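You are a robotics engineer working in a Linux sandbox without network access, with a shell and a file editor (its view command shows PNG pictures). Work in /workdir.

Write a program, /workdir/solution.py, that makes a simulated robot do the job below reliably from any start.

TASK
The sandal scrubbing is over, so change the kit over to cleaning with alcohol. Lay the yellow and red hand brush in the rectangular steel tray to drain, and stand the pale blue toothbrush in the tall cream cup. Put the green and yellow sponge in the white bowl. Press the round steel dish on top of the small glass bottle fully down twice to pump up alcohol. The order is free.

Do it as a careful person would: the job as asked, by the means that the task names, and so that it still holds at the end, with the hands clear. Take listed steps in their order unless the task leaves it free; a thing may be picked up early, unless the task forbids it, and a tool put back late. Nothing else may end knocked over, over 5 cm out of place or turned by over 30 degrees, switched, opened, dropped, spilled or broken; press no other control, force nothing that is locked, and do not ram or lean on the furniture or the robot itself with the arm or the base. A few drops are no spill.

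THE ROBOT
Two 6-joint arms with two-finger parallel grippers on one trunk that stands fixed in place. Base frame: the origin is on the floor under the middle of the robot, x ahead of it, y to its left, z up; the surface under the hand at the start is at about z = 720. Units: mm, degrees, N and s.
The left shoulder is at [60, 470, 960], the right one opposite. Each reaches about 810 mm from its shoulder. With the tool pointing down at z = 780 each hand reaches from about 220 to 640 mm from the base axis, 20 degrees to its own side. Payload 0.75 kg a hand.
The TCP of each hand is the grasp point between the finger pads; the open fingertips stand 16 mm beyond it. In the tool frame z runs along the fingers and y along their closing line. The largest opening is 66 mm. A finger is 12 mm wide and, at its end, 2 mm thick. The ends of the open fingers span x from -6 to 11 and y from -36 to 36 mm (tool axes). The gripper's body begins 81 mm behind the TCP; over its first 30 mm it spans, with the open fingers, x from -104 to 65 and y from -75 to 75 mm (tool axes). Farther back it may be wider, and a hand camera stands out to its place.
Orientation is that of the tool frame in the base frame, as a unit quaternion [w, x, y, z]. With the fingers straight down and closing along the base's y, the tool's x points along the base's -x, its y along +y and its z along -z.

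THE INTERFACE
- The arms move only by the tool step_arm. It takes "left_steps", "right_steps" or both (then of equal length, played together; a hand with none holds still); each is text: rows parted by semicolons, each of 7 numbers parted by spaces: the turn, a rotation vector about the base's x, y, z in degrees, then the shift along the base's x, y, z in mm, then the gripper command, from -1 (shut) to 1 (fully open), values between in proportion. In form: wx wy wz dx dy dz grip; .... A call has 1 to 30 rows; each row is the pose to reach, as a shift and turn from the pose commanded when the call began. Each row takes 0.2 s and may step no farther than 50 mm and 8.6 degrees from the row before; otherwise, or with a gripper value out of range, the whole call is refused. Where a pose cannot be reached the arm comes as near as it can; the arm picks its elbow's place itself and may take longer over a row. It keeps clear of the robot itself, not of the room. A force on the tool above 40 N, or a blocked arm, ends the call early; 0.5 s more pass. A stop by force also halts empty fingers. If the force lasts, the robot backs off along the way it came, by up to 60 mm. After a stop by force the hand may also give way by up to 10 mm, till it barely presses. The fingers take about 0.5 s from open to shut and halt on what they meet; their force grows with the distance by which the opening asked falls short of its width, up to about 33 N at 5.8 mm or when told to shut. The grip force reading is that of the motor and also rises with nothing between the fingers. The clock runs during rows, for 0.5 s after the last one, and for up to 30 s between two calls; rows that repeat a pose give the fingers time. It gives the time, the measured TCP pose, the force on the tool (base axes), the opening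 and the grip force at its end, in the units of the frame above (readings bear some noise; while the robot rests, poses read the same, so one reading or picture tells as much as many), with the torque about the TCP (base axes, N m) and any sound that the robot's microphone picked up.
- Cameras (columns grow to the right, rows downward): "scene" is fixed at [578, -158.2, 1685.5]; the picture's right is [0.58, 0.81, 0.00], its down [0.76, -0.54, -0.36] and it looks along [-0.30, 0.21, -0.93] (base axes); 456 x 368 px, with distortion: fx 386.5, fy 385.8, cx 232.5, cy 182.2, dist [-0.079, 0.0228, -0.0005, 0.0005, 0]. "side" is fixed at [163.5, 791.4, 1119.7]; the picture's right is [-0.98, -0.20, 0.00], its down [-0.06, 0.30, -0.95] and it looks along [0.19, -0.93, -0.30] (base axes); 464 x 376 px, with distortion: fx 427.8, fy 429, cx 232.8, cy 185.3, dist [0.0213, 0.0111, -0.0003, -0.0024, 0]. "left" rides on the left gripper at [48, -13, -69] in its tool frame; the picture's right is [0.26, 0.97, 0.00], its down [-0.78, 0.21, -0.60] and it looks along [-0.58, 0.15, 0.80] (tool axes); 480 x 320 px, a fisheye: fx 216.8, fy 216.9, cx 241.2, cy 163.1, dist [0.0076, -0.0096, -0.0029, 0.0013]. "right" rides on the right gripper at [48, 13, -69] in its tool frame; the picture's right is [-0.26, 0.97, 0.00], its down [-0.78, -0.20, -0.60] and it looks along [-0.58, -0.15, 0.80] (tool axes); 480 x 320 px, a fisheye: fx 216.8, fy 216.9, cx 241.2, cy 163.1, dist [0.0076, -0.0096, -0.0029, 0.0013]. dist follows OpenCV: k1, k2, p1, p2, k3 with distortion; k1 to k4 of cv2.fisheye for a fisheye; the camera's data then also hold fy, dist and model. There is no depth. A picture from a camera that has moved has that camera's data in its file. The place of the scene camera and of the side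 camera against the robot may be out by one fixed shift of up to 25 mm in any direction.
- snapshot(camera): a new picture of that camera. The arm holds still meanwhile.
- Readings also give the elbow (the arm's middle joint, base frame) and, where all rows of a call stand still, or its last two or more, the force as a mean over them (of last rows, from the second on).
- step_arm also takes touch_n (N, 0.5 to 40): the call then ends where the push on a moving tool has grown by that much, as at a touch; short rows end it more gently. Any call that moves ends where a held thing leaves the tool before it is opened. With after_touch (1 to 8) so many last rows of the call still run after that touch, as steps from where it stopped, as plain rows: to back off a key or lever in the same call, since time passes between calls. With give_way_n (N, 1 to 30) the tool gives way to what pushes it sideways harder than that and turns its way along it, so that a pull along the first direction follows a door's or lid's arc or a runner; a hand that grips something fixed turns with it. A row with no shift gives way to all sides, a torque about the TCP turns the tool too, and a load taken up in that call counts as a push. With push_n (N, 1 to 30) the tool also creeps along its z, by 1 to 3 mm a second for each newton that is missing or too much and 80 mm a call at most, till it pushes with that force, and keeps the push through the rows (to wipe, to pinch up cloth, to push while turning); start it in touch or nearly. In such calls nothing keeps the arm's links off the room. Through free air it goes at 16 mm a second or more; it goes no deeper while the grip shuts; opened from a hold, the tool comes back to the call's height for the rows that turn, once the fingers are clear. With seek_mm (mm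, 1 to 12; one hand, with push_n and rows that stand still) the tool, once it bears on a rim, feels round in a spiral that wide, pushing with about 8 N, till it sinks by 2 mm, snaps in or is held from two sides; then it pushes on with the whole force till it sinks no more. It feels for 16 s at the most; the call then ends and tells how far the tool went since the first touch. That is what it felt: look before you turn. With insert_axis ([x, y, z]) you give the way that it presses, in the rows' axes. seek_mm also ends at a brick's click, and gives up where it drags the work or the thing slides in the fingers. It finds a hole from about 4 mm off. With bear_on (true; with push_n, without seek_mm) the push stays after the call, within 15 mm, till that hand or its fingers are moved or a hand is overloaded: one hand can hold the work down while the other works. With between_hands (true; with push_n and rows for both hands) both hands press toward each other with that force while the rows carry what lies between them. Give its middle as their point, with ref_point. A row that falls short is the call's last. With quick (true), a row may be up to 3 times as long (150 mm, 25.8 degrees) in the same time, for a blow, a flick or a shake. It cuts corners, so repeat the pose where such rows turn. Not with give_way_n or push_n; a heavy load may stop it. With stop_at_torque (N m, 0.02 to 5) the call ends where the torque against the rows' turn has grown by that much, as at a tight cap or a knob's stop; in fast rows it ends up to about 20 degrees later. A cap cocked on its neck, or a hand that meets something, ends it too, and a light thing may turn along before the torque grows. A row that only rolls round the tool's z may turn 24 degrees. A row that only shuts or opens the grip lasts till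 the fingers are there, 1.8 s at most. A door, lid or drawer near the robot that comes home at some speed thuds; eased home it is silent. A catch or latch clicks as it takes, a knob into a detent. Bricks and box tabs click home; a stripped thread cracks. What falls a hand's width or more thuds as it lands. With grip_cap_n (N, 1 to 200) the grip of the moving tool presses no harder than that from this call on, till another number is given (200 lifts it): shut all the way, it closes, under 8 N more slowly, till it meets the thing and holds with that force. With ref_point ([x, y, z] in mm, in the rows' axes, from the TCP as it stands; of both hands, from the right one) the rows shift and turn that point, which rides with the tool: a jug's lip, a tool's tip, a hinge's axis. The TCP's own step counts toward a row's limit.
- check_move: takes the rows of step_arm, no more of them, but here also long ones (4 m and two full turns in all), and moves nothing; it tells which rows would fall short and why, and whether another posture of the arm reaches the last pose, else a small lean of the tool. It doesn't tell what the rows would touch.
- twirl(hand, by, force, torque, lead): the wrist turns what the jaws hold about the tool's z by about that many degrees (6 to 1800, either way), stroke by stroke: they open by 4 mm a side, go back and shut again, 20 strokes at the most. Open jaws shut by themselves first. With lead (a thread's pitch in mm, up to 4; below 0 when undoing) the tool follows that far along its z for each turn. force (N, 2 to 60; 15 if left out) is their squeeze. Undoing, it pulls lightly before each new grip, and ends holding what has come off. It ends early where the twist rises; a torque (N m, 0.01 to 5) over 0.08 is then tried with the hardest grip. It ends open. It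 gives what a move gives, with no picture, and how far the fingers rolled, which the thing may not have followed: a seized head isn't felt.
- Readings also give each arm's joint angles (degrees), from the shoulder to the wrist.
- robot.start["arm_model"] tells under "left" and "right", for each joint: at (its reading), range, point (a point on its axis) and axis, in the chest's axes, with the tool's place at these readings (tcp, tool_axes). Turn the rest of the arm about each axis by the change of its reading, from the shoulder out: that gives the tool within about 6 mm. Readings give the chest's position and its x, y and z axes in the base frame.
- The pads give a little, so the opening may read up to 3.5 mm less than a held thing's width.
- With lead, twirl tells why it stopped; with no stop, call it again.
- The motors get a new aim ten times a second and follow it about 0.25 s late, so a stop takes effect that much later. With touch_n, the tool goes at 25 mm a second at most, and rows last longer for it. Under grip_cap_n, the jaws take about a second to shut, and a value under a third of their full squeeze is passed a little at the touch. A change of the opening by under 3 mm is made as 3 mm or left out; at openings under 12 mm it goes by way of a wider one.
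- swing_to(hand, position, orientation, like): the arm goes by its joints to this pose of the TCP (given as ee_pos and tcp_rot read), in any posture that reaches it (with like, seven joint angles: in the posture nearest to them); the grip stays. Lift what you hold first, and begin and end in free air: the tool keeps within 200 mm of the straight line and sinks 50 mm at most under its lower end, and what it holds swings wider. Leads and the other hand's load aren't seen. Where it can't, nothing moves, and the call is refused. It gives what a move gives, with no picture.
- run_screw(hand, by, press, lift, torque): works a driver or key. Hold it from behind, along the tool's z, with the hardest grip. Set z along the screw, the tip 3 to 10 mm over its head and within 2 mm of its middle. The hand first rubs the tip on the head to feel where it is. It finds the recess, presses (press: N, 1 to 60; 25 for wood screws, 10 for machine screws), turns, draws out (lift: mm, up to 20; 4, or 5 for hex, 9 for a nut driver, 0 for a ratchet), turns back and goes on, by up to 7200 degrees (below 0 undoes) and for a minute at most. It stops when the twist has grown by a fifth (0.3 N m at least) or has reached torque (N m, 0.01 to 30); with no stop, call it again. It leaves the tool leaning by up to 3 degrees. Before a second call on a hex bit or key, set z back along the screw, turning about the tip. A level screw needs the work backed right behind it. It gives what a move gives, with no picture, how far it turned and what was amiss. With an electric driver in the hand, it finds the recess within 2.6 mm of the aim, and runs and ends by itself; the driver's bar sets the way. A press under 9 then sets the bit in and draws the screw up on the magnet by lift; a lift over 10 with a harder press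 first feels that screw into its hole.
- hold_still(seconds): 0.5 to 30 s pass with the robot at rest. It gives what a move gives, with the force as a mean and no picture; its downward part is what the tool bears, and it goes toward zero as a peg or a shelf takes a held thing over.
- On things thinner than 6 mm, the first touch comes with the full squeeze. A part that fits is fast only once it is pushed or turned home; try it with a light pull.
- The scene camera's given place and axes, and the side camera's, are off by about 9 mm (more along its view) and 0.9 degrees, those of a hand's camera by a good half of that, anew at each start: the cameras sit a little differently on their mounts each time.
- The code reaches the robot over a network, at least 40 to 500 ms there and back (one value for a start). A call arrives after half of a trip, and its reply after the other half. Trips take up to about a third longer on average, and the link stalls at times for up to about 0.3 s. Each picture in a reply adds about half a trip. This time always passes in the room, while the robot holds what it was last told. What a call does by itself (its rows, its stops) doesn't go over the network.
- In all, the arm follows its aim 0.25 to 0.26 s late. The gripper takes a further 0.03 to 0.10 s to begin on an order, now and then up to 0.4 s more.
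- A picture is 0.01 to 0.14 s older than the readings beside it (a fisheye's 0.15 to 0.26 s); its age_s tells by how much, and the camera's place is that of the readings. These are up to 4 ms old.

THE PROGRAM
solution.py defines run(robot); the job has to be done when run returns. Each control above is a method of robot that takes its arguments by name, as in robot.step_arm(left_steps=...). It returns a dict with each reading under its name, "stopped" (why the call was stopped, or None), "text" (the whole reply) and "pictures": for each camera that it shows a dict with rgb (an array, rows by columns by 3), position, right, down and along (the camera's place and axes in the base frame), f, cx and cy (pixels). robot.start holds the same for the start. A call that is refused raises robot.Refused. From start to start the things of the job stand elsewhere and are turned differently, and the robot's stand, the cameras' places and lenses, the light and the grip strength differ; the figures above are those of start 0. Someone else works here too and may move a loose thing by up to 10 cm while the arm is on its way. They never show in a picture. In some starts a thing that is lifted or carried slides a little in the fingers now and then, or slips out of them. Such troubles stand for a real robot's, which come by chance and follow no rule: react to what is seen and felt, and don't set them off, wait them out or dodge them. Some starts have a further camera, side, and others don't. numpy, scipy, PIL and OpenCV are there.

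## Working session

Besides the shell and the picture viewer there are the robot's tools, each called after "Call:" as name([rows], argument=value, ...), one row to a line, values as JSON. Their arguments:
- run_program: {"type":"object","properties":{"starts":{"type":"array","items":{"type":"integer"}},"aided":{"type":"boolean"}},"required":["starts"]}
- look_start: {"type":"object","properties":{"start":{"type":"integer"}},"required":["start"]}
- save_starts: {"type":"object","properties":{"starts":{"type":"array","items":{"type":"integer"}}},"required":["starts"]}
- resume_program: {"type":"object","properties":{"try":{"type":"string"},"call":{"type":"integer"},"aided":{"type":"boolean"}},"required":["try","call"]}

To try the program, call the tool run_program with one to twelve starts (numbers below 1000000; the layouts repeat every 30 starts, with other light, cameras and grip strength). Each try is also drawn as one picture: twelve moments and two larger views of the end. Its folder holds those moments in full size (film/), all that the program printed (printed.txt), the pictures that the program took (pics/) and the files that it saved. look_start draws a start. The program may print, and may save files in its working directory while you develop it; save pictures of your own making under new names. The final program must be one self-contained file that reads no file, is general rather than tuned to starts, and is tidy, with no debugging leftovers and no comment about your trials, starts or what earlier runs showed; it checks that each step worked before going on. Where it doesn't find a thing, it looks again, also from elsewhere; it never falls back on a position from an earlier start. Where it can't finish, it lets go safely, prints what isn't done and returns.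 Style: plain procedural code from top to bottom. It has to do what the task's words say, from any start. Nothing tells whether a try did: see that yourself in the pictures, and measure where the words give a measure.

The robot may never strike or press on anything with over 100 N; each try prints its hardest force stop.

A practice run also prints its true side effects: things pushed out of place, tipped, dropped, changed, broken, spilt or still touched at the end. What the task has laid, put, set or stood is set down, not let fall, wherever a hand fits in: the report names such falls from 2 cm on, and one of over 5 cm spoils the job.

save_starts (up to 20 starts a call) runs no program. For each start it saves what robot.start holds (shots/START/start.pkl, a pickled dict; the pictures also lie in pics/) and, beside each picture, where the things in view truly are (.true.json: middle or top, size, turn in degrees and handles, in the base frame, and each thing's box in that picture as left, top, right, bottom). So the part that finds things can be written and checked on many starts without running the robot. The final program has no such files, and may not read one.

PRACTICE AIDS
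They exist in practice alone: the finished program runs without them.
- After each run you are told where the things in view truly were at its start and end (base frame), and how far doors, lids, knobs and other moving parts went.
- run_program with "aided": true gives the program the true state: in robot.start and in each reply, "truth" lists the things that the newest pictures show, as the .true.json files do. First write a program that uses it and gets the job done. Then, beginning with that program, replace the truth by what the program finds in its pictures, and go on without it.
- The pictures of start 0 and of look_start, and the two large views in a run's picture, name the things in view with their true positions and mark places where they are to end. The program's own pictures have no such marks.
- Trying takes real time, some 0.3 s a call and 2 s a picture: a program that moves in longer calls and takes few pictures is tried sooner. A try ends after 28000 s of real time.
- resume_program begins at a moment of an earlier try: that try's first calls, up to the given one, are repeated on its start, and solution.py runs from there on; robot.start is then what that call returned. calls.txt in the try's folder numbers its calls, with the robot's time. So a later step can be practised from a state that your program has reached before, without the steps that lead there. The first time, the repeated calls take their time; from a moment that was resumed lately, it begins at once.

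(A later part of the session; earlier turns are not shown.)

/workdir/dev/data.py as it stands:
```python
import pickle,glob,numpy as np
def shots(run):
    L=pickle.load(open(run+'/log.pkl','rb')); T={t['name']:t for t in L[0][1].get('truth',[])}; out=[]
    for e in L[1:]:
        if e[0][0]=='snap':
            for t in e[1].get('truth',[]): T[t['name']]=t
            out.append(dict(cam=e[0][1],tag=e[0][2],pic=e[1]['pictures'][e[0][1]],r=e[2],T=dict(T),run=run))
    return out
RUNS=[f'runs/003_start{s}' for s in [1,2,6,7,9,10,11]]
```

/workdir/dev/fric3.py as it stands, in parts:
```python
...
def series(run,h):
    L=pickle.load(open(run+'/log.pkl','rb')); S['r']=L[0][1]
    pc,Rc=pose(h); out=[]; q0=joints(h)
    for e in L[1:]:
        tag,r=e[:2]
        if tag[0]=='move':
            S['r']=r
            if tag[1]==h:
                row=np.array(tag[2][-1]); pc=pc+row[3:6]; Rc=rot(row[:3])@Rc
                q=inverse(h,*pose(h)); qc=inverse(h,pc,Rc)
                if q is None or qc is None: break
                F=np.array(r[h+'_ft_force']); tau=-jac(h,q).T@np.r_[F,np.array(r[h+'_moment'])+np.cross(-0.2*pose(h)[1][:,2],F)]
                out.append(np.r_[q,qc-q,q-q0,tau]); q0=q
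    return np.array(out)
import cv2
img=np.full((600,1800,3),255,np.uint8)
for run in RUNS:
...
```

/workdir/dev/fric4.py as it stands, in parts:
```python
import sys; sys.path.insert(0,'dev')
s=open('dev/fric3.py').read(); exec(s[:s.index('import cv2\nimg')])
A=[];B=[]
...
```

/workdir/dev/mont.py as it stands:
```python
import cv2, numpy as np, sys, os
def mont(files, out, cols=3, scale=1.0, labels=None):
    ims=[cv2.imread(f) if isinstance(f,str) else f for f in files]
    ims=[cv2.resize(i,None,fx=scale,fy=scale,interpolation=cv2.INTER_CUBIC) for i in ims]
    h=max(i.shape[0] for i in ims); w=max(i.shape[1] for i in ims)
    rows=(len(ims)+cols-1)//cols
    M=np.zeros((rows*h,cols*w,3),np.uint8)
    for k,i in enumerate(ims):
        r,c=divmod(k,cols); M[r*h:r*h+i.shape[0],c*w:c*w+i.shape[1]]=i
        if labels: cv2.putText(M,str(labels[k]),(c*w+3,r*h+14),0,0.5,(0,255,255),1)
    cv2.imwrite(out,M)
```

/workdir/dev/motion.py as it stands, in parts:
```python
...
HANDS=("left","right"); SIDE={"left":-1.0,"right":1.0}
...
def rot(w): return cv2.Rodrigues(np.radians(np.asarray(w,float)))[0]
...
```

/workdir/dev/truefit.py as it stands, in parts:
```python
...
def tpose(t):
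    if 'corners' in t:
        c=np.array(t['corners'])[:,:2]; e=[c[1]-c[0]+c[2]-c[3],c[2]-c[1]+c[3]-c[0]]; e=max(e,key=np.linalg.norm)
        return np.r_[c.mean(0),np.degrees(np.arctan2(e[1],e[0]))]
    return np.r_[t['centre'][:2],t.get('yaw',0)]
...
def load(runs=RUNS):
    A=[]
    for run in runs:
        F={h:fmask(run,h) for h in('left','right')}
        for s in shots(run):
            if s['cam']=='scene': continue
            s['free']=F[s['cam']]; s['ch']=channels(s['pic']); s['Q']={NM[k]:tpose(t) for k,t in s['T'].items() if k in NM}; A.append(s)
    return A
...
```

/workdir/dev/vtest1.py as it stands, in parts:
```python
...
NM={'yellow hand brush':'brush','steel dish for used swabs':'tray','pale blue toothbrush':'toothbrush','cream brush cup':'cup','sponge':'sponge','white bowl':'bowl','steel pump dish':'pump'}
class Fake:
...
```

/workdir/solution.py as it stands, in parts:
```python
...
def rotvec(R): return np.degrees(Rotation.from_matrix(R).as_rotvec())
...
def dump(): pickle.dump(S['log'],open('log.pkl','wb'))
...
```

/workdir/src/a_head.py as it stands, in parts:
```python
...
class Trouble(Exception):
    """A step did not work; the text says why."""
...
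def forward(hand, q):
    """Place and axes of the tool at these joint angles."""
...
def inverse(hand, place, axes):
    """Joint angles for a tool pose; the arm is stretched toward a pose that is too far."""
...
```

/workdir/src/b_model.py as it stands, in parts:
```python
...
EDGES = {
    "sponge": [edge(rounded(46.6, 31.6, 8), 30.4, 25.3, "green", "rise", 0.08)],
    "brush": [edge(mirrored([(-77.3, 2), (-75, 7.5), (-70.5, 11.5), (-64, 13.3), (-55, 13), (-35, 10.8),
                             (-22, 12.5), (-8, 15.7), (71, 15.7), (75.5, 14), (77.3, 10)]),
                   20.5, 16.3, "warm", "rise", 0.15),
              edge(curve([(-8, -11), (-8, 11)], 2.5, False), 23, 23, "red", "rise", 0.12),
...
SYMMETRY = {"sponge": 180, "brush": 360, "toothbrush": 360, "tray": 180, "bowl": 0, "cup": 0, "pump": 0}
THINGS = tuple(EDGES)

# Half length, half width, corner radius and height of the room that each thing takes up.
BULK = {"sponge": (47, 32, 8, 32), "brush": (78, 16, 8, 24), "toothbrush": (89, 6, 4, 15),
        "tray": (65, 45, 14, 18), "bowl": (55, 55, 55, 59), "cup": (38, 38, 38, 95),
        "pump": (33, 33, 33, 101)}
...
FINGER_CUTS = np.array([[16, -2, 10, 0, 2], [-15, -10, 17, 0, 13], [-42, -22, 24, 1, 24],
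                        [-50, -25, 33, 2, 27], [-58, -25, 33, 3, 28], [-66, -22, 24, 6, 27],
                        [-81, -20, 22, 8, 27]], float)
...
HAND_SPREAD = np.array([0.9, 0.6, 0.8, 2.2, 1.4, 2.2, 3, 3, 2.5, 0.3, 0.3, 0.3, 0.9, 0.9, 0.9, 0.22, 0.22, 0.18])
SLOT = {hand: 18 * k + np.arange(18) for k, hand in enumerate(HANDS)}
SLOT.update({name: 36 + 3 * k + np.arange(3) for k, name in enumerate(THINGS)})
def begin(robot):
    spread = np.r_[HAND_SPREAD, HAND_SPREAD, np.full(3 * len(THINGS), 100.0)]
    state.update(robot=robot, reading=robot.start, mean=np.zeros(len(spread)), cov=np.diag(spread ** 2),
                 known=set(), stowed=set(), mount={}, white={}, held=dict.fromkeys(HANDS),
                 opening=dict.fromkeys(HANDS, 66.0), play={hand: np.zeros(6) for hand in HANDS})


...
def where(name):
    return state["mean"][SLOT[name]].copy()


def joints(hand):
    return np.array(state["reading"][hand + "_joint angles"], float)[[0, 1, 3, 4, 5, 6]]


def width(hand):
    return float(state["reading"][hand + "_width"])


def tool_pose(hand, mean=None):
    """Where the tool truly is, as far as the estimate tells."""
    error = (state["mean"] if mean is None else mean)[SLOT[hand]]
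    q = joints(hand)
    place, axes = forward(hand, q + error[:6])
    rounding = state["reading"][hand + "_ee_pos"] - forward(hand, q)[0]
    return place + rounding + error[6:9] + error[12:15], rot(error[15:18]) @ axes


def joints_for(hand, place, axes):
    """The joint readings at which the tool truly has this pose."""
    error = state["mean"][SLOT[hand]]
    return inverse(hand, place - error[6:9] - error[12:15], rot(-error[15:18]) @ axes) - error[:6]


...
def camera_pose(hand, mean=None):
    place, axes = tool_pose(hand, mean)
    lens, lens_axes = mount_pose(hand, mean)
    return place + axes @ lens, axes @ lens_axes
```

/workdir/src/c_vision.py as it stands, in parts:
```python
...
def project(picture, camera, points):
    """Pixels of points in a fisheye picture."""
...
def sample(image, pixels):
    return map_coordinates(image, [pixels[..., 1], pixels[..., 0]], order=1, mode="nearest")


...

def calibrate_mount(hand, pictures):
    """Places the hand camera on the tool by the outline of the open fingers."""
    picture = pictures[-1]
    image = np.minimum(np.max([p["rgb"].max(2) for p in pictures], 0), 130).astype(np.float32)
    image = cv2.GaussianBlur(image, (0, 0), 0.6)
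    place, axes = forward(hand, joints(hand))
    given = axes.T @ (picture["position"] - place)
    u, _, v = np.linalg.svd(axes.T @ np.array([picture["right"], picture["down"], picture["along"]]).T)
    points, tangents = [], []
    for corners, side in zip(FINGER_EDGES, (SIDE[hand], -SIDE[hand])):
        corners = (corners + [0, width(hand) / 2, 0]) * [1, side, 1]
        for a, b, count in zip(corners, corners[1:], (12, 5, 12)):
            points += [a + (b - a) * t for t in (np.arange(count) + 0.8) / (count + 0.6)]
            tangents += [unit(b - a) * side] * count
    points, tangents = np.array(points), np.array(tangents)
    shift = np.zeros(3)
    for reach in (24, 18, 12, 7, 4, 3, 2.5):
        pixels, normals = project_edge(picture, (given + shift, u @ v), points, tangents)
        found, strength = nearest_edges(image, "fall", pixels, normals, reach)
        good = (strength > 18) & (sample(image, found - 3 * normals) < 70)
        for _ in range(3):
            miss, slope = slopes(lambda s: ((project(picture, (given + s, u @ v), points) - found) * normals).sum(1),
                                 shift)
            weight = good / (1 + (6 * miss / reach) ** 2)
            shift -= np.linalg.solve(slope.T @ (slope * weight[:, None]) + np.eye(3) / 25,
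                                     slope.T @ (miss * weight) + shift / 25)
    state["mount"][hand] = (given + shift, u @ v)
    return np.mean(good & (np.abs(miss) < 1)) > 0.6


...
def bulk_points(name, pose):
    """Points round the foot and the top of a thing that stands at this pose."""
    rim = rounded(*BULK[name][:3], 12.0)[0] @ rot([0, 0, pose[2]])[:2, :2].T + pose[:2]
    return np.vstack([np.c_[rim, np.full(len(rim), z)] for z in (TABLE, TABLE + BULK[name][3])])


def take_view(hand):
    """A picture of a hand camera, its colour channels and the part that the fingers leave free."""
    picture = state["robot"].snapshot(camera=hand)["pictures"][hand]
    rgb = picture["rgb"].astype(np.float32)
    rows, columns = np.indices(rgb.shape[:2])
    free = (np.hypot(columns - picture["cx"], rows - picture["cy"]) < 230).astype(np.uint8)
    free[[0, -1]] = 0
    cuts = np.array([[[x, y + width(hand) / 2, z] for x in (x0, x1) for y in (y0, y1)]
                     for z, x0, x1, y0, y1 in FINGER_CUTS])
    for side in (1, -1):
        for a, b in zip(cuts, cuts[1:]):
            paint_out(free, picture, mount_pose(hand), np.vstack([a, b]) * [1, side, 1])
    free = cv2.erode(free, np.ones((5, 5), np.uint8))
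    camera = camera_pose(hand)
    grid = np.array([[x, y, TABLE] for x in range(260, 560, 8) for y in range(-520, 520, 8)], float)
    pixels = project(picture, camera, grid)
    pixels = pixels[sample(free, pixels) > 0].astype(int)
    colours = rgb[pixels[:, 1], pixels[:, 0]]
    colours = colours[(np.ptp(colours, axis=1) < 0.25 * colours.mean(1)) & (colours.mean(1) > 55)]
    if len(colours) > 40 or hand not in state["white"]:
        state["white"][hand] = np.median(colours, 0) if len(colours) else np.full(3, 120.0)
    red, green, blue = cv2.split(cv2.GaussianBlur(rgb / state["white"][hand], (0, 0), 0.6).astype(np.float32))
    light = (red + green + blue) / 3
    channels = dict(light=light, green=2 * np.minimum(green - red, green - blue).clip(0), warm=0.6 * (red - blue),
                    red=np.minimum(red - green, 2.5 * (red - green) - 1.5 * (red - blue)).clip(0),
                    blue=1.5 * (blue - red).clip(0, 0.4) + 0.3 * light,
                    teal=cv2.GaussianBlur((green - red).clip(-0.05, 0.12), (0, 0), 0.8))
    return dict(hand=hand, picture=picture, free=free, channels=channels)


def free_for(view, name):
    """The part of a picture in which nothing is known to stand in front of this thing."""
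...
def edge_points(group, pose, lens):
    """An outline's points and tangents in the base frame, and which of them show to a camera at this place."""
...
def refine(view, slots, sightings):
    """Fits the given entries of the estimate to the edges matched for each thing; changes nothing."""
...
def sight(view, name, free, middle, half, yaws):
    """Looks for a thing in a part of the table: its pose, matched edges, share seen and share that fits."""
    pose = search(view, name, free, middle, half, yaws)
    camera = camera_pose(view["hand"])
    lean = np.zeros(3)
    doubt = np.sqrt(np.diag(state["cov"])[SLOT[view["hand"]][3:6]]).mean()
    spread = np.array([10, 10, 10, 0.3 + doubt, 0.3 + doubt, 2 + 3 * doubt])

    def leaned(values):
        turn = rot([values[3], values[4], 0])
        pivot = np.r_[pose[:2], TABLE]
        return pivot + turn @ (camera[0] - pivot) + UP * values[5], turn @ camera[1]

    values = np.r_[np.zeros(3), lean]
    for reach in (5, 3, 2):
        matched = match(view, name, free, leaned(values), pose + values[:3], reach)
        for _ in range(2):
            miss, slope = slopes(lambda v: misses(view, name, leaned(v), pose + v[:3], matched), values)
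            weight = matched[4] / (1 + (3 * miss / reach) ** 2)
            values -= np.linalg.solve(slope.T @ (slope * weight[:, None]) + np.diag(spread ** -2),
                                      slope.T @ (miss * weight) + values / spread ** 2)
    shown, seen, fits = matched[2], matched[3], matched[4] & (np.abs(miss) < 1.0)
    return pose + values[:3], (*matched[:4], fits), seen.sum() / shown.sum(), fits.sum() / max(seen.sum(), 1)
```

```bash
cd /workdir && cat > dev/ex1r.py <<'EOF'
import sys; sys.path.insert(0,'dev')
s=open('dev/fric3.py').read(); exec(s[:s.index('import cv2\nimg')])
run=sys.argv[1]; O=series(run,'right'); L=[e for e in pickle.load(open(run+'/log.pkl','rb')) if e[0][0]=='move']
p0=None
for o,e in zip(O,L):
    p=np.array(e[1]['right_ee_pos']); 
    if p0 is not None: print(np.array(e[0][2][-1][3:6]).round(0),(p-p0).round(1),'dq',o[12:18],'tau',o[18:24])
    p0=p
print(L[3][1]['text'])
EOF
python3 dev/ex1r.py runs/004_start0
```

```text
[ -0.   0. -78.] [  1.1   0.2 -77.1] dq [  0.14   7.49   4.17  -0.59 -10.71  -0.54] tau [ 0.15  1.68  1.68 -0.03 -0.32  0.02]
[0 0 0] [ 0.1  0.  -1.3] dq [-0.01  0.15  0.04 -0.   -0.19 -0.01] tau [ 0.33  2.11  1.83 -0.03 -0.36  0.02]
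[0 0 0] [-0.2 -0.2 -0.3] dq [ 0.   -0.01  0.09 -0.   -0.08  0.  ] tau [ 0.37  2.28  1.87 -0.06 -0.31 -0.01]
[0 0 0] [-0.2 -0.2 -0.4] dq [ 0.   -0.    0.1  -0.   -0.09 -0.11] tau [-0.01  2.11  1.73 -0.04 -0.27 -0.03]
[0 0 0] [-0.5 -0.1 -0.7] dq [ 0.05  0.1  -0.02 -0.01  0.08  0.05] tau [ 0.32  2.03  1.13 -0.06 -0.24  0.02]
[0 1 0] [-0.3 -0.1 -0.5] dq [ 0.02  0.01  0.09 -0.   -0.11  0.02] tau [ 0.46  2.21  0.34 -0.03 -0.14  0.03]
[0 1 0] [-0.9  0.6 -0.2] dq [ 0.18  0.05 -0.05 -0.1   0.07  0.23] tau [ 0.36  1.7  -1.06 -0.04  0.18 -0.03]
[0 1 0] [-0.6 -0.4 -1.7] dq [-0.    0.21  0.02  0.08  0.02 -0.05] tau [ 0.43  1.82 -1.83 -0.06  0.18 -0.02]
[0 1 0] [-1.1  1.  -0.9] dq [ 0.16  0.16 -0.08  0.1   0.    0.22] tau [ 0.4   2.37 -2.33 -0.02  0.26  0.03]
[0 1 0] [0.7 0.4 0.1] dq [-0.04  0.1  -0.21 -0.    0.11 -0.04] tau [ 0.5   2.34 -2.19 -0.03  0.34  0.03]
[0 1 0] [-0.4  1.4  0. ] dq [ 0.15  0.14 -0.24  0.    0.11  0.15] tau [ 0.44  1.74 -2.65 -0.02  0.33  0.01]
[ 0 -1  0] [0.  0.2 0.1] dq [ 0.02  0.01 -0.05  0.    0.03  0.02] tau [ 0.19  1.36 -0.98 -0.06  0.05  0.02]
[ 0 -1  0] [ 0.1  0.1 -0.1] dq [ 0.03 -0.01  0.05 -0.09 -0.12  0.08] tau [-0.08  1.66 -0.86 -0.06  0.1  -0.05]
[ 0 -1  0] [0. 0. 0.] dq [-0.03  0.05 -0.08  0.09  0.12 -0.09] tau [ 0.11  0.69  1.23 -0.06 -0.1  -0.07]
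[ 0 -1  0] [-0.5 -0.6 -0.8] dq [ 0.04  0.01  0.18 -0.1  -0.1   0.1 ] tau [-0.3   0.55  2.14 -0.06 -0.34 -0.06]
[ 0 -1  0] [ 0.1 -1.3 -1. ] dq [-0.11 -0.04  0.31 -0.   -0.27  0.  ] tau [-0.72  0.08  1.89 -0.08 -0.33 -0.09]
[ 0 -1  0] [-0.6 -1.6 -0.9] dq [-0.06 -0.07  0.33 -0.01 -0.1  -0.17] tau [-0.33 -0.34  1.8  -0.14 -0.31 -0.1 ]
[1 0 0] [ 0.4 -0.5 -0.1] dq [-0.12  0.03 -0.04  0.09  0.09 -0.17] tau [-0.39 -0.2   0.96 -0.07 -0.24 -0.04]
[1 0 0] [ 0.7 -0.3 -0.4] dq [-0.1   0.07 -0.04 -0.   -0.04 -0.09] tau [-0.28  0.26 -0.   -0.1  -0.08 -0.04]
[1 0 0] [ 0.6 -0.5  0.3] dq [-0.1  -0.04 -0.   -0.    0.04 -0.1 ] tau [-0.33  0.29 -1.3  -0.07  0.14 -0.06]
[1 0 0] [ 0.5 -0.4 -0.2] dq [-0.05 -0.03  0.09 -0.09 -0.15  0.01] tau [ 0.2   0.67 -1.01 -0.07  0.18 -0.06]
[1 0 0] [ 1.1 -0.7  0.3] dq [-0.2   0.03 -0.13  0.09  0.18 -0.25] tau [-0.43  1.26 -2.34 -0.04  0.34 -0.07]
[1 0 0] [ 0.4 -0.1  0.1] dq [-0.05  0.02 -0.05 -0.    0.04 -0.05] tau [-0.55  1.31 -1.94 -0.06  0.32 -0.07]
[-1  0  0] [0.1 0.3 0.2] dq [ 0.05 -0.02 -0.01 -0.09 -0.06  0.1 ] tau [-0.36  0.93 -1.07 -0.04  0.16 -0.02]
[-1  0  0] [0.1 0.1 0. ] dq [-0.    0.02 -0.04 -0.    0.02 -0.  ] tau [ 0.03  0.51 -1.14 -0.04  0.19  0.01]
[-1  0  0] [-0.1  0.2  0.1] dq [ 0.03  0.   -0.03  0.    0.03  0.03] tau [ 0.58  0.47 -0.01 -0.01  0.03  0.01]
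[-1  0  0] [-0.2  0.  -0.1] dq [ 0.02 -0.01  0.04  0.   -0.03  0.02] tau [ 0.21 -0.44  0.88  0.01 -0.2   0.05]
[-1  0  0] [-0.9  0.3 -0.1] dq [ 0.12 -0.04  0.09  0.   -0.05  0.  ] tau [ 0.67 -0.3   1.2  -0.03 -0.21 -0.02]
[-1  0  0] [-1.3  0.5 -0.7] dq [ 0.18  0.1  -0.02 -0.01  0.08  0.18] tau [ 0.74 -0.74  1.85 -0.01 -0.33  0.03]
[0 0 2] [-0.1 -0.1 -0.1] dq [ 0.   -0.01  0.04 -0.   -0.03  0.  ] tau [-0.01 -0.32  0.13 -0.04  0.31  0.  ]
[0 0 2] [-0.4 -0.4  0.1] dq [-0.03 -0.05  0.07  0.09  0.07 -0.08] tau [-0.15 -1.31  0.8  -0.02  0.34  0.  ]
[0 0 2] [-1.  -1.5  0.2] dq [ 0.03 -0.08  0.1  -0.12  0.38  0.1 ] tau [ 0.18 -1.16 -1.08 -0.03  0.3  -0.02]
[0 0 2] [-0.6 -0.6  0.2] dq [ 0.02  0.03 -0.09 -0.02  0.38  0.03] tau [ 0.12 -1.92 -0.93 -0.03  0.33  0.  ]
[0 0 2] [-0.6 -0.6  0.2] dq [ 0.02  0.03 -0.09 -0.02  0.38  0.03] tau [ 0.38 -2.91 -1.36 -0.02  0.31 -0.06]
[0 0 2] [-0.3 -0.4  0.3] dq [ 0.   -0.02 -0.03 -0.01  0.21  0.01] tau [ 0.04 -3.03 -1.66 -0.    0.3   0.02]
[ 0  0 -2] [0.3 0.  0.5] dq [-0.07 -0.07  0.    0.1  -0.01 -0.12] tau [ 0.2  -2.57 -0.39 -0.05 -0.23 -0.01]
[ 0  0 -2] [0.4 0.5 0.1] dq [-0.01 -0.   -0.03  0.01 -0.13 -0.01] tau [ 0.09 -1.66 -0.03  0.01 -0.29  0.01]
[ 0  0 -2] [ 0.5  1.  -0.1] dq [ 0.06  0.04 -0.06 -0.08 -0.23  0.1 ] tau [-0.18 -1.29  0.4   0.01 -0.33  0.  ]
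[ 0  0 -2] [0.6 1.  0. ] dq [ 0.01  0.   -0.01  0.02 -0.32 -0.  ] tau [-0.23 -1.04  0.69 -0.01 -0.3   0.03]
[ 0  0 -2] [ 0.7  0.7 -0.1] dq [-0.06 -0.06  0.12  0.12 -0.46 -0.13] tau [-0.13 -0.15  1.03 -0.02 -0.34  0.01]
[ 0  0 -2] [ 0.4  0.5 -0.5] dq [ 0.03  0.02  0.08 -0.08 -0.35  0.08] tau [ 0.25 -0.08  1.77  0.01 -0.33  0.04]
[0 0 0] [-0.3  0.  -0.1] dq [ 0.03 -0.02  0.05  0.   -0.04  0.03] tau [ 0.12  0.13  2.02 -0.   -0.3   0.02]
[0 0 0] [-0.2 -0.2 -0.1] dq [ 0.   -0.03  0.08  0.   -0.05  0.  ] tau [ 0.29 -0.3   1.33  0.   -0.3   0.04]
[0 0 0] [-0.1 -0.1 -0.2] dq [ 0.   -0.    0.05 -0.   -0.05  0.  ] tau [ 0.22 -0.09  1.5   0.   -0.29  0.03]
time: 4.5
left_ee_pos: [373.7, 187.7, 1001.5]
left_tcp_rot: [-0.004, 0.0, 1.0, 0.005]
left_ft_force: [-2.1, 3.7, -2.9]
left_mean force: [-3.02, 3.34, -2.12]
left_moment: [-0.18, -0.14, 0.02]
left_width: 65.9
left_grasp_force: 0.1
left_joint angles: [42.0, 13.3, 0.0, 83.7, -0.1, 83.7, 41.9]
left_elbow: [154.1, 385.0, 1238.0]
right_ee_pos: [331.3, -120.4, 829.5]
right_tcp_rot: [0.0, -0.178, 0.984, -0.001]
right_ft_force: [2.8, 2.3, 6.4]
right_mean force: [2.95, 2.31, 5.67]
right_moment: [-0.21, 0.24, -0.01]
right_width: 65.9
right_grasp_force: 0.1
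right_joint angles: [52.2, 28.1, 0.0, 95.8, -0.1, 56.2, 31.7]
right_elbow: [179.0, -317.0, 1197.2]
right joints allow a turn about the tool's z of: [140.0, -200.0]
chest position: [0.0, -0.0, 960.0]
chest axes: [[1.0, 0.0, 0.0], [0.0, 1.0, 0.0], [0.0, 0.0, 1.0]]
```

```bash
cd /workdir && cat >> dev/ex1r.py <<'EOF'
print('-----')
for j in range(6):
    c=np.polyfit(O[2:,18+j],O[2:,6+j],1); print(j,c,np.corrcoef(O[2:,18+j],O[2:,6+j])[0,1].round(2),np.std(O[2:,6+j]-np.polyval(c,O[2:,18+j])).round(2))
print(np.c_[O[2::2,6:12],O[2::2,18:24]])
EOF
python3 dev/ex1r.py runs/004_start0 | sed -n '/-----/,$p'
```

```text
-----
0 [0.28 0.17] 0.72 0.09
1 [0.37 0.46] 0.97 0.12
2 [ 0.19 -0.91] 0.88 0.15
3 [ 0.59 -0.39] 0.33 0.05
4 [0.57 0.27] 0.82 0.11
5 [2.78 0.59] 0.67 0.12
[[ 0.39  1.19 -0.27 -0.43 -0.12  0.73  0.33  2.11  1.83 -0.03 -0.36  0.02]
 [ 0.39  1.2  -0.45 -0.43  0.05  0.83 -0.01  2.11  1.73 -0.04 -0.27 -0.03]
 [ 0.39  1.21 -0.75 -0.42  0.18  0.83  0.46  2.21  0.34 -0.03 -0.14  0.03]
 [ 0.37  1.2  -1.17 -0.4   0.29  0.8   0.43  1.82 -1.83 -0.06  0.18 -0.02]
 [ 0.41  1.18 -1.33 -0.49  0.38  0.77  0.5   2.34 -2.19 -0.03  0.34  0.03]
 [ 0.24  1.03 -1.04 -0.49  0.24  0.61  0.19  1.36 -0.98 -0.06  0.05  0.02]
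 [ 0.09  0.75 -0.56 -0.5   0.04  0.46  0.11  0.69  1.23 -0.06 -0.1  -0.07]
 [ 0.01  0.54 -0.6  -0.4   0.21  0.21 -0.72  0.08  1.89 -0.08 -0.33 -0.09]
 [ 0.    0.54 -0.84 -0.48  0.2   0.36 -0.39 -0.2   0.96 -0.07 -0.24 -0.04]
 [-0.01  0.7  -1.14 -0.48  0.35  0.35 -0.33  0.29 -1.3  -0.07  0.14 -0.06]
 [ 0.04  0.88 -1.45 -0.48  0.47  0.4  -0.43  1.26 -2.34 -0.04  0.34 -0.07]
 [ 0.04  0.89 -1.4  -0.39  0.49  0.35 -0.36  0.93 -1.07 -0.04  0.16 -0.02]
 [ 0.22  0.67 -0.98 -0.38  0.29  0.53  0.58  0.47 -0.01 -0.01  0.03  0.01]
 [ 0.29  0.53 -0.77 -0.38  0.23  0.71  0.67 -0.3   1.2  -0.03 -0.21 -0.02]
 [ 0.21  0.13 -0.7  -0.37  0.4   0.62 -0.01 -0.32  0.13 -0.04  0.31  0.  ]
 [ 0.21 -0.16 -1.04 -0.34  0.54  0.6   0.18 -1.16 -1.08 -0.03  0.3  -0.02]
 [ 0.16 -0.63 -1.05 -0.3   0.37  0.53  0.38 -2.91 -1.36 -0.02  0.31 -0.06]
 [ 0.23 -0.54 -1.02 -0.39  0.17  0.64  0.2  -2.57 -0.39 -0.05 -0.23 -0.01]
 [ 0.18 -0.17 -0.76 -0.32 -0.06  0.56 -0.18 -1.29  0.4   0.01 -0.33  0.  ]
 [ 0.23  0.31 -0.7  -0.46  0.13  0.69 -0.13 -0.15  1.03 -0.02 -0.34  0.01]
 [ 0.17  0.52 -0.76 -0.38  0.22  0.59  0.12  0.13  2.02 -0.   -0.3   0.02]
 [ 0.16  0.56 -0.88 -0.38  0.32  0.58  0.22 -0.09  1.5   0.   -0.29  0.03]]
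```

```bash
cd /workdir && python3 - <<'EOF'
s=open('src/b_model.py').read()
s=s.replace('''    state.update(robot=robot, reading=robot.start, mean=np.zeros(len(spread)), cov=np.diag(spread ** 2),
                 known=set(), stowed=set(), mount={}, white={}, held=dict.fromkeys(HANDS),
                 opening=dict.fromkeys(HANDS, 66.0), play={hand: np.zeros(6) for hand in HANDS})
''','''    state.update(robot=robot, mean=np.zeros(len(spread)), cov=np.diag(spread ** 2), known=set(), stowed=set(),
                 mount={}, white={}, held=dict.fromkeys(HANDS), opening=dict.fromkeys(HANDS, 66.0))
    note(robot.start)


def note(reading):
    """Keeps the newest readings, and the joint angles that go with their tool poses."""
    state.update(reading=reading, joints={})
    for hand in HANDS:
        axes = Rotation.from_quat(np.roll(reading[hand + "_tcp_rot"], -1)).as_matrix()
        state["joints"][hand] = inverse(hand, np.array(reading[hand + "_ee_pos"], float), axes)
''')
s=s.replace('''    return np.array(state["reading"][hand + "_joint angles"], float)[[0, 1, 3, 4, 5, 6]]''','''    return state["joints"][hand].copy()''')
s=s.replace('''    q = joints(hand)
    place, axes = forward(hand, q + error[:6])
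    rounding = state["reading"][hand + "_ee_pos"] - forward(hand, q)[0]
    return place + rounding + error[6:9] + error[12:15], rot(error[15:18]) @ axes''','''    place, axes = forward(hand, joints(hand) + error[:6])
    return place + error[6:9] + error[12:15], rot(error[15:18]) @ axes''')
open('src/b_model.py','w').write(s)
s=open('src/c_vision.py').read()
s=s.replace('''    lean = np.zeros(3)
''','').replace("values = np.r_[np.zeros(3), lean]","values = np.zeros(6)")
s=s.rstrip()+'''


def share_in_view(view, name, free):
    """How much of a known thing's outline should show in a picture."""
    camera = camera_pose(view["hand"])
    points, _, shown = (np.concatenate(column) for column in
                        zip(*[edge_points(group, where(name), camera[0]) for group in EDGES[name]]))
    if np.linalg.norm(points.mean(0) - camera[0]) > SIGHT[name]:
        return 0.0
    return float(np.mean(sample(free, project(view["picture"], camera, points[shown]))))


def recognise(view, name, free):
    """Finds a thing where it was last seen, else near there, else anywhere in view; or gives None."""
    lens = camera_pose(view["hand"])[0]
    middle, half, near = np.array([430.0, np.clip(lens[1], -200, 200)]), (210, 320), None
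    if name in state["known"]:
        share = share_in_view(view, name, free)
        if share < 0.3:
            return None
        doubt = np.sqrt(np.diag(state["cov"])[SLOT[view["hand"]][3:5]].sum())
        room = 10 + 0.04 * doubt * np.linalg.norm(lens - np.r_[where(name)[:2], TABLE])
        turns = np.arange(-9, 10, 3) if SYMMETRY[name] else np.zeros(1)
        near = sight(view, name, free, where(name)[:2], (room, room), where(name)[2] + turns)
        near = near if near[2] > 0.3 and near[3] > GOOD_FIT[name] else None
        if share < 0.6 or (near and near[3] > GOOD_FIT[name] + 0.12):
            return near
        middle, half = where(name)[:2], (130, 130)
    wide = sight(view, name, free, middle, half, np.arange(0, SYMMETRY[name] or 1, 4.0))
    if (wide[2] > 0.65 and wide[3] > GOOD_FIT[name] and np.linalg.norm(lens - np.r_[wide[0][:2], TABLE]) < SIGHT[name]
            and (not near or wide[2] * wide[3] > 1.15 * near[2] * near[3])):
        return wide
    if not near and name in state["known"] and share > 0.8:
        state["known"].remove(name)
    return near


def look(hand):
    """Brings the estimate up to date with a picture of this hand's camera; gives the things that it shows."""
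    forget(SLOT[hand][12:], 0, HAND_SPREAD[12:])
    state["cov"] += np.diag(DRIFT ** 2)
    view = take_view(hand)
    sightings = {}
    for name in THINGS:
        if name in state["stowed"] or name in state["held"].values():
            continue
        free = free_for(view, name)
        found = recognise(view, name, free)
        if not found:
            continue
        sightings[name] = (free, found[1])
        moved = name not in state["known"] or np.abs(found[0] - where(name)).max() > 45
        if not moved:
            change = refine(view, np.r_[SLOT[hand], SLOT[name]], {name: sightings[name]})[0] - state["mean"]
            moved = change @ np.linalg.solve(state["cov"], change) > 25
        if moved:
            forget(SLOT[name], found[0], [60, 60, 20])
    if sightings:
        slots = np.concatenate([SLOT[hand], *(SLOT[name] for name in sightings)])
        state["mean"], state["cov"], _ = refine(view, slots, sightings)
        state["known"] |= set(sightings)
    return set(sightings)


'''
open('src/c_vision.py','w').write(s)
s=open('src/b_model.py').read()
s=s.replace('''THINGS = tuple(EDGES)
''','''THINGS = tuple(EDGES)
GOOD_FIT = {**dict.fromkeys(THINGS, 0.7), "pump": 0.55}
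SIGHT = {**dict.fromkeys(THINGS, 520), "pump": 430}
''')
s=s.replace('''SLOT = {hand: 18''','''DRIFT = np.r_[0.02 * HAND_SPREAD, 0.02 * HAND_SPREAD, np.full(3 * len(THINGS), 0.1)]
SLOT = {hand: 18''')
open('src/b_model.py','w').write(s)
EOF
cat > dev/vtest3.py <<'EOF'
import sys; sys.path.insert(0,'dev')
from vtest1 import *
inv={v:k for k,v in NM.items()}
_f=forget
def forget(slots,values,spread):
    if len(slots)==3:
        n=[k for k in THINGS if SLOT[k][0]==slots[0]][0]
        if n in state['known']: print('   MOVED',n,(values-where(n)).round(1))
    _f(slots,values,spread)
for run in RUNS[int(sys.argv[1])::2]:
    L=pickle.load(open(run+'/log.pkl','rb')); rb=Fake(); rb.start=L[0][1]; begin(rb); SH=shots(run); t0=time.time()
    for h in HANDS: calibrate_mount(h,[rb.start['pictures'][h]])
    print(run); miss=[]
    for s in SH:
        if s['cam']=='scene': continue
        note(s['r']); rb.pic=s['pic']; k=set(state['known']); seen=look(s['cam'])
        if k-state['known']: print('   LOST',k-state['known'],s['tag'])
        if s['tag'] in NM and NM[s['tag']] not in seen: miss.append(NM[s['tag']])
    print('  missed',miss,'time',round(time.time()-t0))
    print('  ',{n:((where(n)-tpose(s['T'][inv[n]])+[0,0,SYMMETRY[n]/2])%[1e9,1e9,SYMMETRY[n] or 1e-9]-[0,0,SYMMETRY[n]/2]).round(1).tolist() if 0 else np.r_[where(n)[:2]-tpose(s['T'][inv[n]])[:2],((where(n)[2]-tpose(s['T'][inv[n]])[2]+90)%180-90)*bool(SYMMETRY[n])].round(1).tolist() for n in state['known']})
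EOF
export OMP_NUM_THREADS=1; python3 dev/vtest3.py 0 > /tmp/a.txt 2>&1 & python3 dev/vtest3.py 1; wait; cat /tmp/a.txt
```

```text
runs/003_start2
   LOST {'tray'} sponge
  missed [] time 28
   {'sponge': [-2.8, -1.1, -0.2], 'brush': [-1.3, -1.2, -0.3], 'pump': [-3.5, -1.3, -0.0], 'toothbrush': [-1.0, -0.3, 0.0], 'cup': [-0.6, -1.8, -0.0], 'bowl': [-2.4, -1.6, -0.0]}
runs/003_start7
   LOST {'bowl'} cream brush cup
  missed [] time 26
   {'sponge': [-0.1, 1.6, 0.2], 'brush': [0.5, 2.4, -0.0], 'tray': [-0.2, 2.6, 0.1], 'pump': [0.1, 0.9, -0.0], 'toothbrush': [-0.6, 2.2, 0.6], 'cup': [1.1, 3.5, -0.0], 'bowl': [0.1, 1.6, 0.0]}
runs/003_start10
  missed [] time 28
   {'sponge': [2.8, -0.1, -0.3], 'brush': [4.2, -0.0, -0.5], 'tray': [4.4, 0.5, -0.8], 'pump': [3.4, -0.4, -0.0], 'toothbrush': [4.0, 1.4, -0.0], 'cup': [4.2, -0.0, -0.0], 'bowl': [3.6, -0.2, -0.0]}
runs/003_start1
  missed [] time 32
   {'cup': [-4.4, -1.5, -0.0], 'sponge': [-5.1, -1.6, -0.3], 'brush': [-5.1, -2.0, 0.5], 'pump': [-5.1, -2.1, 0.0], 'bowl': [-5.0, -2.0, 0.0], 'toothbrush': [-6.1, -1.0, 0.3], 'tray': [-4.7, -2.1, 0.3]}
runs/003_start6
   LOST {'tray'} cream brush cup
  missed [] time 29
   {'cup': [-1.2, -2.4, -0.0], 'sponge': [-1.6, -1.4, -0.4], 'brush': [-0.5, -1.4, -0.1], 'pump': [-1.5, -1.9, 0.0], 'bowl': [-1.4, -2.0, -0.0], 'toothbrush': [-0.8, -1.8, 0.3]}
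runs/003_start9
   LOST {'tray'} pale blue toothbrush
  missed [] time 27
   {'cup': [1.5, 0.3, 0.0], 'sponge': [2.1, -0.5, -0.1], 'brush': [0.9, -0.3, 0.4], 'pump': [2.5, -0.6, -0.0], 'bowl': [1.5, 0.3, -0.0], 'toothbrush': [1.5, 0.0, 0.4]}
runs/003_start11
   LOST {'tray'} yellow hand brush
   LOST {'tray'} pale blue toothbrush
   LOST {'bowl'} survey
  missed [] time 28
   {'cup': [-1.5, 2.0, 0.0], 'sponge': [-1.1, 1.6, 0.3], 'brush': [-2.5, 0.8, 0.3], 'pump': [1.0, 0.7, 0.0], 'bowl': [0.5, 1.7, -0.0], 'toothbrush': [-2.4, 1.2, 0.2], 'tray': [-2.9, 2.6, 1.6]}
```

```bash
cd /workdir && python3 - <<'EOF'
s=open('src/c_vision.py').read()
s=s.replace('''    if not near and name in state["known"] and share > 0.8:
        state["known"].remove(name)''','''    steep = np.linalg.norm(lens[:2] - middle) < 0.6 * (lens[2] - TABLE)
    if not near and name in state["known"] and share > 0.7 and steep:
        state["known"].remove(name)''')
s=s.replace('''def calibrate_mount(hand, pictures):
    """Places the hand camera on the tool by the outline of the open fingers."""
    picture = pictures[-1]
    image = np.minimum(np.max([p["rgb"].max(2) for p in pictures], 0), 130).astype(np.float32)
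    image = cv2.GaussianBlur(image, (0, 0), 0.6)
''','''def calibrate_mount(hand, picture):
    """Places the hand camera on the tool by the outline of the open fingers in this and earlier pictures."""
    state["outlines"][hand].append(np.minimum(picture["rgb"].max(2), 130))
    image = cv2.GaussianBlur(np.max(state["outlines"][hand], 0).astype(np.float32), (0, 0), 0.6)
''')
s=s.replace('''    return np.mean(good & (np.abs(miss) < 1)) > 0.6
''','')
s=s.replace('''    rgb = picture["rgb"].astype(np.float32)
''','''    if len(state["outlines"][hand]) < 4 and width(hand) > 64 and not state["held"][hand]:
        calibrate_mount(hand, picture)
    rgb = picture["rgb"].astype(np.float32)
''')
open('src/c_vision.py','w').write(s)
s=open('src/b_model.py').read()
s=s.replace('''mount={}, white={}, held''','''mount={}, outlines={hand: [] for hand in HANDS}, white={}, grasp={},
                 held''')
open('src/b_model.py','w').write(s)
EOF
cat > src/d_motion.py <<'EOF'
# ---------------------------------------------------------------- moving the soft arms

GIVE = np.array([0.45, 0.38, 0.23, 1.5, 0.65, 3.5])  # degrees that each joint yields per N m


def levers(hand, q):
    """For each joint, the tool's shift in metres and its turn for one radian."""
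    place, axes = forward(hand, q)
    moved = [forward(hand, q + change) for change in np.eye(6) * 0.01]
    return np.array([np.r_[(p - place) / 1000 / np.radians(0.01), rotvec(a @ axes.T) / 0.01] for p, a in moved])


def force(hand):
    reading = state["reading"]
    return np.array(reading.get(hand + "_mean force", reading[hand + "_ft_force"]), float)


def torques(hand):
    """What the motors give beyond the arm's weight."""
    q = joints(hand)
    lever = forward(hand, q)[1][:, 2] * HAND_LENGTH / 1000
    return -levers(hand, q) @ np.r_[force(hand), state["reading"][hand + "_moment"] - np.cross(lever, force(hand))]


def friction(q, change):
    """The torques that it takes to move the joints on by this change."""
    reach = UPPER_ARM * np.sin(np.radians(q[1] + ARM_BEND)) + FOREARM * np.sin(np.radians(q[1] + q[2]))
    shoulder = 0.3 + 0.0034 * reach if change[1] > 0 else 0.35 + 0.007 * reach
    elbow = (1.7 if change[2] > 0 else 2.1) * np.sin(np.radians(q[1] + q[2]))
    return np.array([0.35, shoulder, elbow, 0.09, 0.33, 0.04]) * np.clip(change / 0.08, -1, 1)


def command(hand, aims, **options):
    """Sends joint aims as rows of poses, starting from the aim that the motors' torques show."""
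    last = joints(hand) + GIVE * torques(hand)
    poses = [forward(hand, last)]
    for aim in aims:
        place, axes = forward(hand, aim)
        count = int(max(np.linalg.norm(place - poses[-1][0]) / 44, np.linalg.norm(rotvec(axes @ poses[-1][1].T)) / 7.5))
        poses += [forward(hand, q) for q in np.linspace(last, aim, count + 2)[1:]]
        last = aim
    grip = state["opening"][hand] / 33 - 1
    for first in range(0, len(poses) - 1, 30):
        (origin, frame), *part = poses[first:first + 31]
        rows = [[*rotvec(axes @ frame.T), *(place - origin), grip] for place, axes in part]
        text = ";".join(" ".join(f"{number:.3f}" for number in row) for row in rows)
        note(state["robot"].step_arm(**{hand + "_steps": text}, **options))
        if state["reading"]["stopped"]:
            return False
    return True


def follow(hand, path):
    """Takes the joints along a list of readings, allowing for their friction; then eases off."""
    drag = [GIVE * friction(q, q - before) for q, before in zip(path, [joints(hand), *path])]
    aims = [q + lead for q, lead in zip(path, drag)]
    return command(hand, aims + [aims[-1]] + [path[-1] + 0.6 * drag[-1]] * 2)


def line(hand, place, axes, step=25.0):
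    """Moves the tool straight to a pose, by at most this many millimetres a row."""
    start, frame = tool_pose(hand)
    turn = rotvec(axes @ frame.T)
    count = 1 + int(max(np.linalg.norm(place - start) / step, np.linalg.norm(turn) / 6))
    return follow(hand, [joints_for(hand, start + (place - start) * t, rot(turn * t) @ frame)
                         for t in np.arange(1, count + 1) / count])


def settle(hand, place, axes, tolerance=1.5, step=25.0):
    """Moves straight to a pose and corrects till the readings agree with it."""
    for _ in range(5):
        if np.linalg.norm(tool_pose(hand)[0] - place) < tolerance \
                and np.linalg.norm(rotvec(tool_pose(hand)[1] @ axes.T)) < tolerance:
            return True
        if not line(hand, place, axes, step):
            return False
    return np.linalg.norm(tool_pose(hand)[0] - place) < 3 * tolerance


def set_opening(hand, opening, **options):
    """Opens or shuts the fingers where the tool stands."""
    state["opening"][hand] = float(opening)
    command(hand, [joints(hand) + 0.5 * GIVE * torques(hand)] * 5, **options)


# ---------------------------------------------------------------- keeping clear

def box(low, high, step=13.0):
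    """Points on the faces of a box."""
    ticks = [np.linspace(a, b, 2 + int((b - a) / step)) for a, b in zip(low, high)]
    points = np.stack(np.meshgrid(*ticks), -1).reshape(-1, 3)
    return points[((points == low) | (points == high)).any(1)]


BODY = np.vstack([box((-25, -75, -105), (30, 75, -81)), box((30, -25, -90), (66, 25, -67)),
                  box((-110, -25, -135), (-30, 25, -92))])
FINGER = np.vstack([np.linspace(a, b, 4) for a, b in zip(*[
    [[x, y, z] for z, x0, x1, y0, y1 in cuts for x in (x0, (x0 + x1) / 2, x1) for y in (y0, y1)]
    for cuts in (FINGER_CUTS[:-1], FINGER_CUTS[1:])])])
PLATFORM = (200.0, 835.0)  # front edge and top of the robot's own stand


def hand_points(opening):
    finger = FINGER + [0, opening / 2, 0]
    return np.vstack([BODY, finger, finger * [1, -1, 1]])


def distance_to(name, points):
    """How far points lie outside the room that a thing takes up."""
    length, breadth, radius, height = BULK[name]
    pose = where(name)
    corner = np.abs((points[:, :2] - pose[:2]) @ rot([0, 0, pose[2]])[:2, :2]) - [length - radius, breadth - radius]
    beside = np.linalg.norm(corner.clip(0), axis=1) + corner.max(1).clip(max=0) - radius
    above = points[:, 2] - TABLE - height - (95 if name == "cup" and "toothbrush" in state["stowed"] else 0)
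    return np.hypot(beside.clip(0), above.clip(0)) + np.maximum(beside, above).clip(max=0)


def clearance(points, ignored):
    """The least distance of these points from the robot's stand and from the things, but for the ignored ones."""
    gaps = [np.maximum(points[:, 0] - PLATFORM[0], points[:, 2] - PLATFORM[1])]
    gaps += [distance_to(name, points) for name in state["known"] - set(ignored)]
    return float(np.min(gaps))


def carried_points(hand):
    """Points on the hand and on what it holds, in the tool's frame."""
    points = hand_points(max(width(hand), state["opening"][hand]))
    if state["held"][hand]:
        place, axes = state["grasp"][hand]
        points = np.vstack([points, (bulk_points(state["held"][hand], np.zeros(3)) - UP * TABLE - place) @ axes])
    return points


def safe_height(points, axes):
    """The tool's height at which all these points pass over everything."""
    return TABLE + (215 if "toothbrush" in state["stowed"] else 130) - (points @ axes[2]).min()


def raised(points, place, axes):
    return np.r_[place[:2], max(place[2], safe_height(points, axes))]


def rise(hand):
    """Lifts the tool straight up till it is clear of everything."""
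    place, axes = tool_pose(hand)
    top = raised(carried_points(hand), place, axes)
    if top[2] > place[2] + 8:
        line(hand, top, axes)


def travel(hand, place, axes, tolerance=3.0):
    """Takes the tool to a pose by way of a safe height, the wrist turning the way its joints allow."""
    start, frame = tool_pose(hand)
    if np.linalg.norm((place - start)[:2]) > 20 or np.linalg.norm(rotvec(axes @ frame.T)) > 15:
        rise(hand)
        points = carried_points(hand)
        start, top = tool_pose(hand)[0], raised(points, place, axes)
        first, last = joints(hand), joints_for(hand, top, axes)
        count = 1 + int(max(np.linalg.norm(top - start) / 32, np.abs(last - first).max() / 6.5))
        error, path = state["mean"][SLOT[hand]], []
        for t in np.arange(1, count) / count:
            middle, turned = forward(hand, first + (last - first) * t + error[:6])
            middle[2] = start[2] + (top[2] - start[2]) * t
            path.append(joints_for(hand, raised(points, middle, turned), turned))
        if not follow(hand, path + [last]):
            raise Trouble(f"the {hand} arm was stopped on its way")
        if top[2] > place[2] + 8:
            settle(hand, top, axes, 4.0)
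    return settle(hand, place, axes, tolerance)


def park(hand):
    travel(hand, np.array([300.0, -420 * SIDE[hand], 1020.0]), DOWN, 25.0)


def strain(hand, place, axes, points, ignored):
    """How ill a pose suits a hand: by its joints' limits, there and at a safe height, and by what is near."""
    angles = np.array([joints_for(hand, at, axes) for at in (place, raised(points, place, axes))])
    room = min((angles - LIMITS[:, 0]).min(), (LIMITS[:, 1] - angles).min())
    if room < 0:
        return np.inf
    points = place + points @ axes.T
    gap = min(clearance(points, ignored), points[:len(BODY), 2].min() - TABLE - 30)
    return 0.05 * max(15 - room, 0) ** 2 + 0.2 * max(18 - gap, 0) ** 2


EOF
cat > dev/harness.py <<'EOF'


# ---- development only
import pickle, traceback, time
np.set_printoptions(suppress=True, linewidth=200, precision=1)
LOG = []
class Proxy:
    def __init__(self, robot): self.r = robot; self.start = robot.start; self.Refused = robot.Refused; LOG.append(('start', {}, robot.start))
    def __getattr__(self, name):
        def call(**k):
            out = getattr(self.r, name)(**k); LOG.append((name, k, out))
            if out.get('stopped'): say('STOPPED', out['stopped'])
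            for l in out.get('text', '').split('\n'):
                if 'sound' in l or 'hear' in l: say('SOUND', l)
            return out
        return call
def ncalls(): return sum(e[0] not in ('start', 'say', 'est') for e in LOG)
def say(*a):
    t = f'[{ncalls()}] ' + ' '.join(str(np.round(x, 1)) if isinstance(x, (float, np.ndarray)) else str(x) for x in a); LOG.append(('say', t, None))
_look = look
def look(hand, *a):
    known = set(state['known']); before = {n: where(n) for n in known}
    out = _look(hand, *a)
    LOG.append(('est', hand, dict(mean=state['mean'].copy(), cam=camera_pose(hand), tool=tool_pose(hand), seen=out, known=set(state['known']), held=dict(state['held']), grasp=dict(state['grasp']))))
    if known - state['known']: say('LOST', known - state['known'])
    for n in known & state['known']:
        d = where(n) - before[n]
        if np.linalg.norm(d[:2]) > 12: say('JUMP', n, d)
    return out
_run = run
_print = print
def print(*a): say('PRINT', *a); _print(*a)
def run(robot):
    t = time.time()
    try: (experiment if 'experiment' in globals() else _run)(Proxy(robot))
    except BaseException: _print(traceback.format_exc()[-900:]); say(traceback.format_exc())
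    finally:
        say('real time', round(time.time() - t)); pickle.dump(LOG, open('log.pkl', 'wb'))
EOF
cat > dev/build.sh <<'EOF'
#!/bin/bash
# usage: build.sh [experiment file] | build.sh final
cd /workdir
if [ "$1" = final ]; then cat src/[a-z]_*.py > solution.py; else cat src/[a-z]_*.py dev/harness.py $1 > solution.py; fi
python3 -m py_compile solution.py && rm -rf __pycache__
EOF
chmod +x dev/build.sh
cat > dev/says.py <<'EOF'
import sys,pickle,glob
for run in sys.argv[1:]:
    print('==',run)
    for e in pickle.load(open(run+'/log.pkl','rb')):
        if e[0]=='say': print(e[1])
EOF
```

```text
(no output)
```

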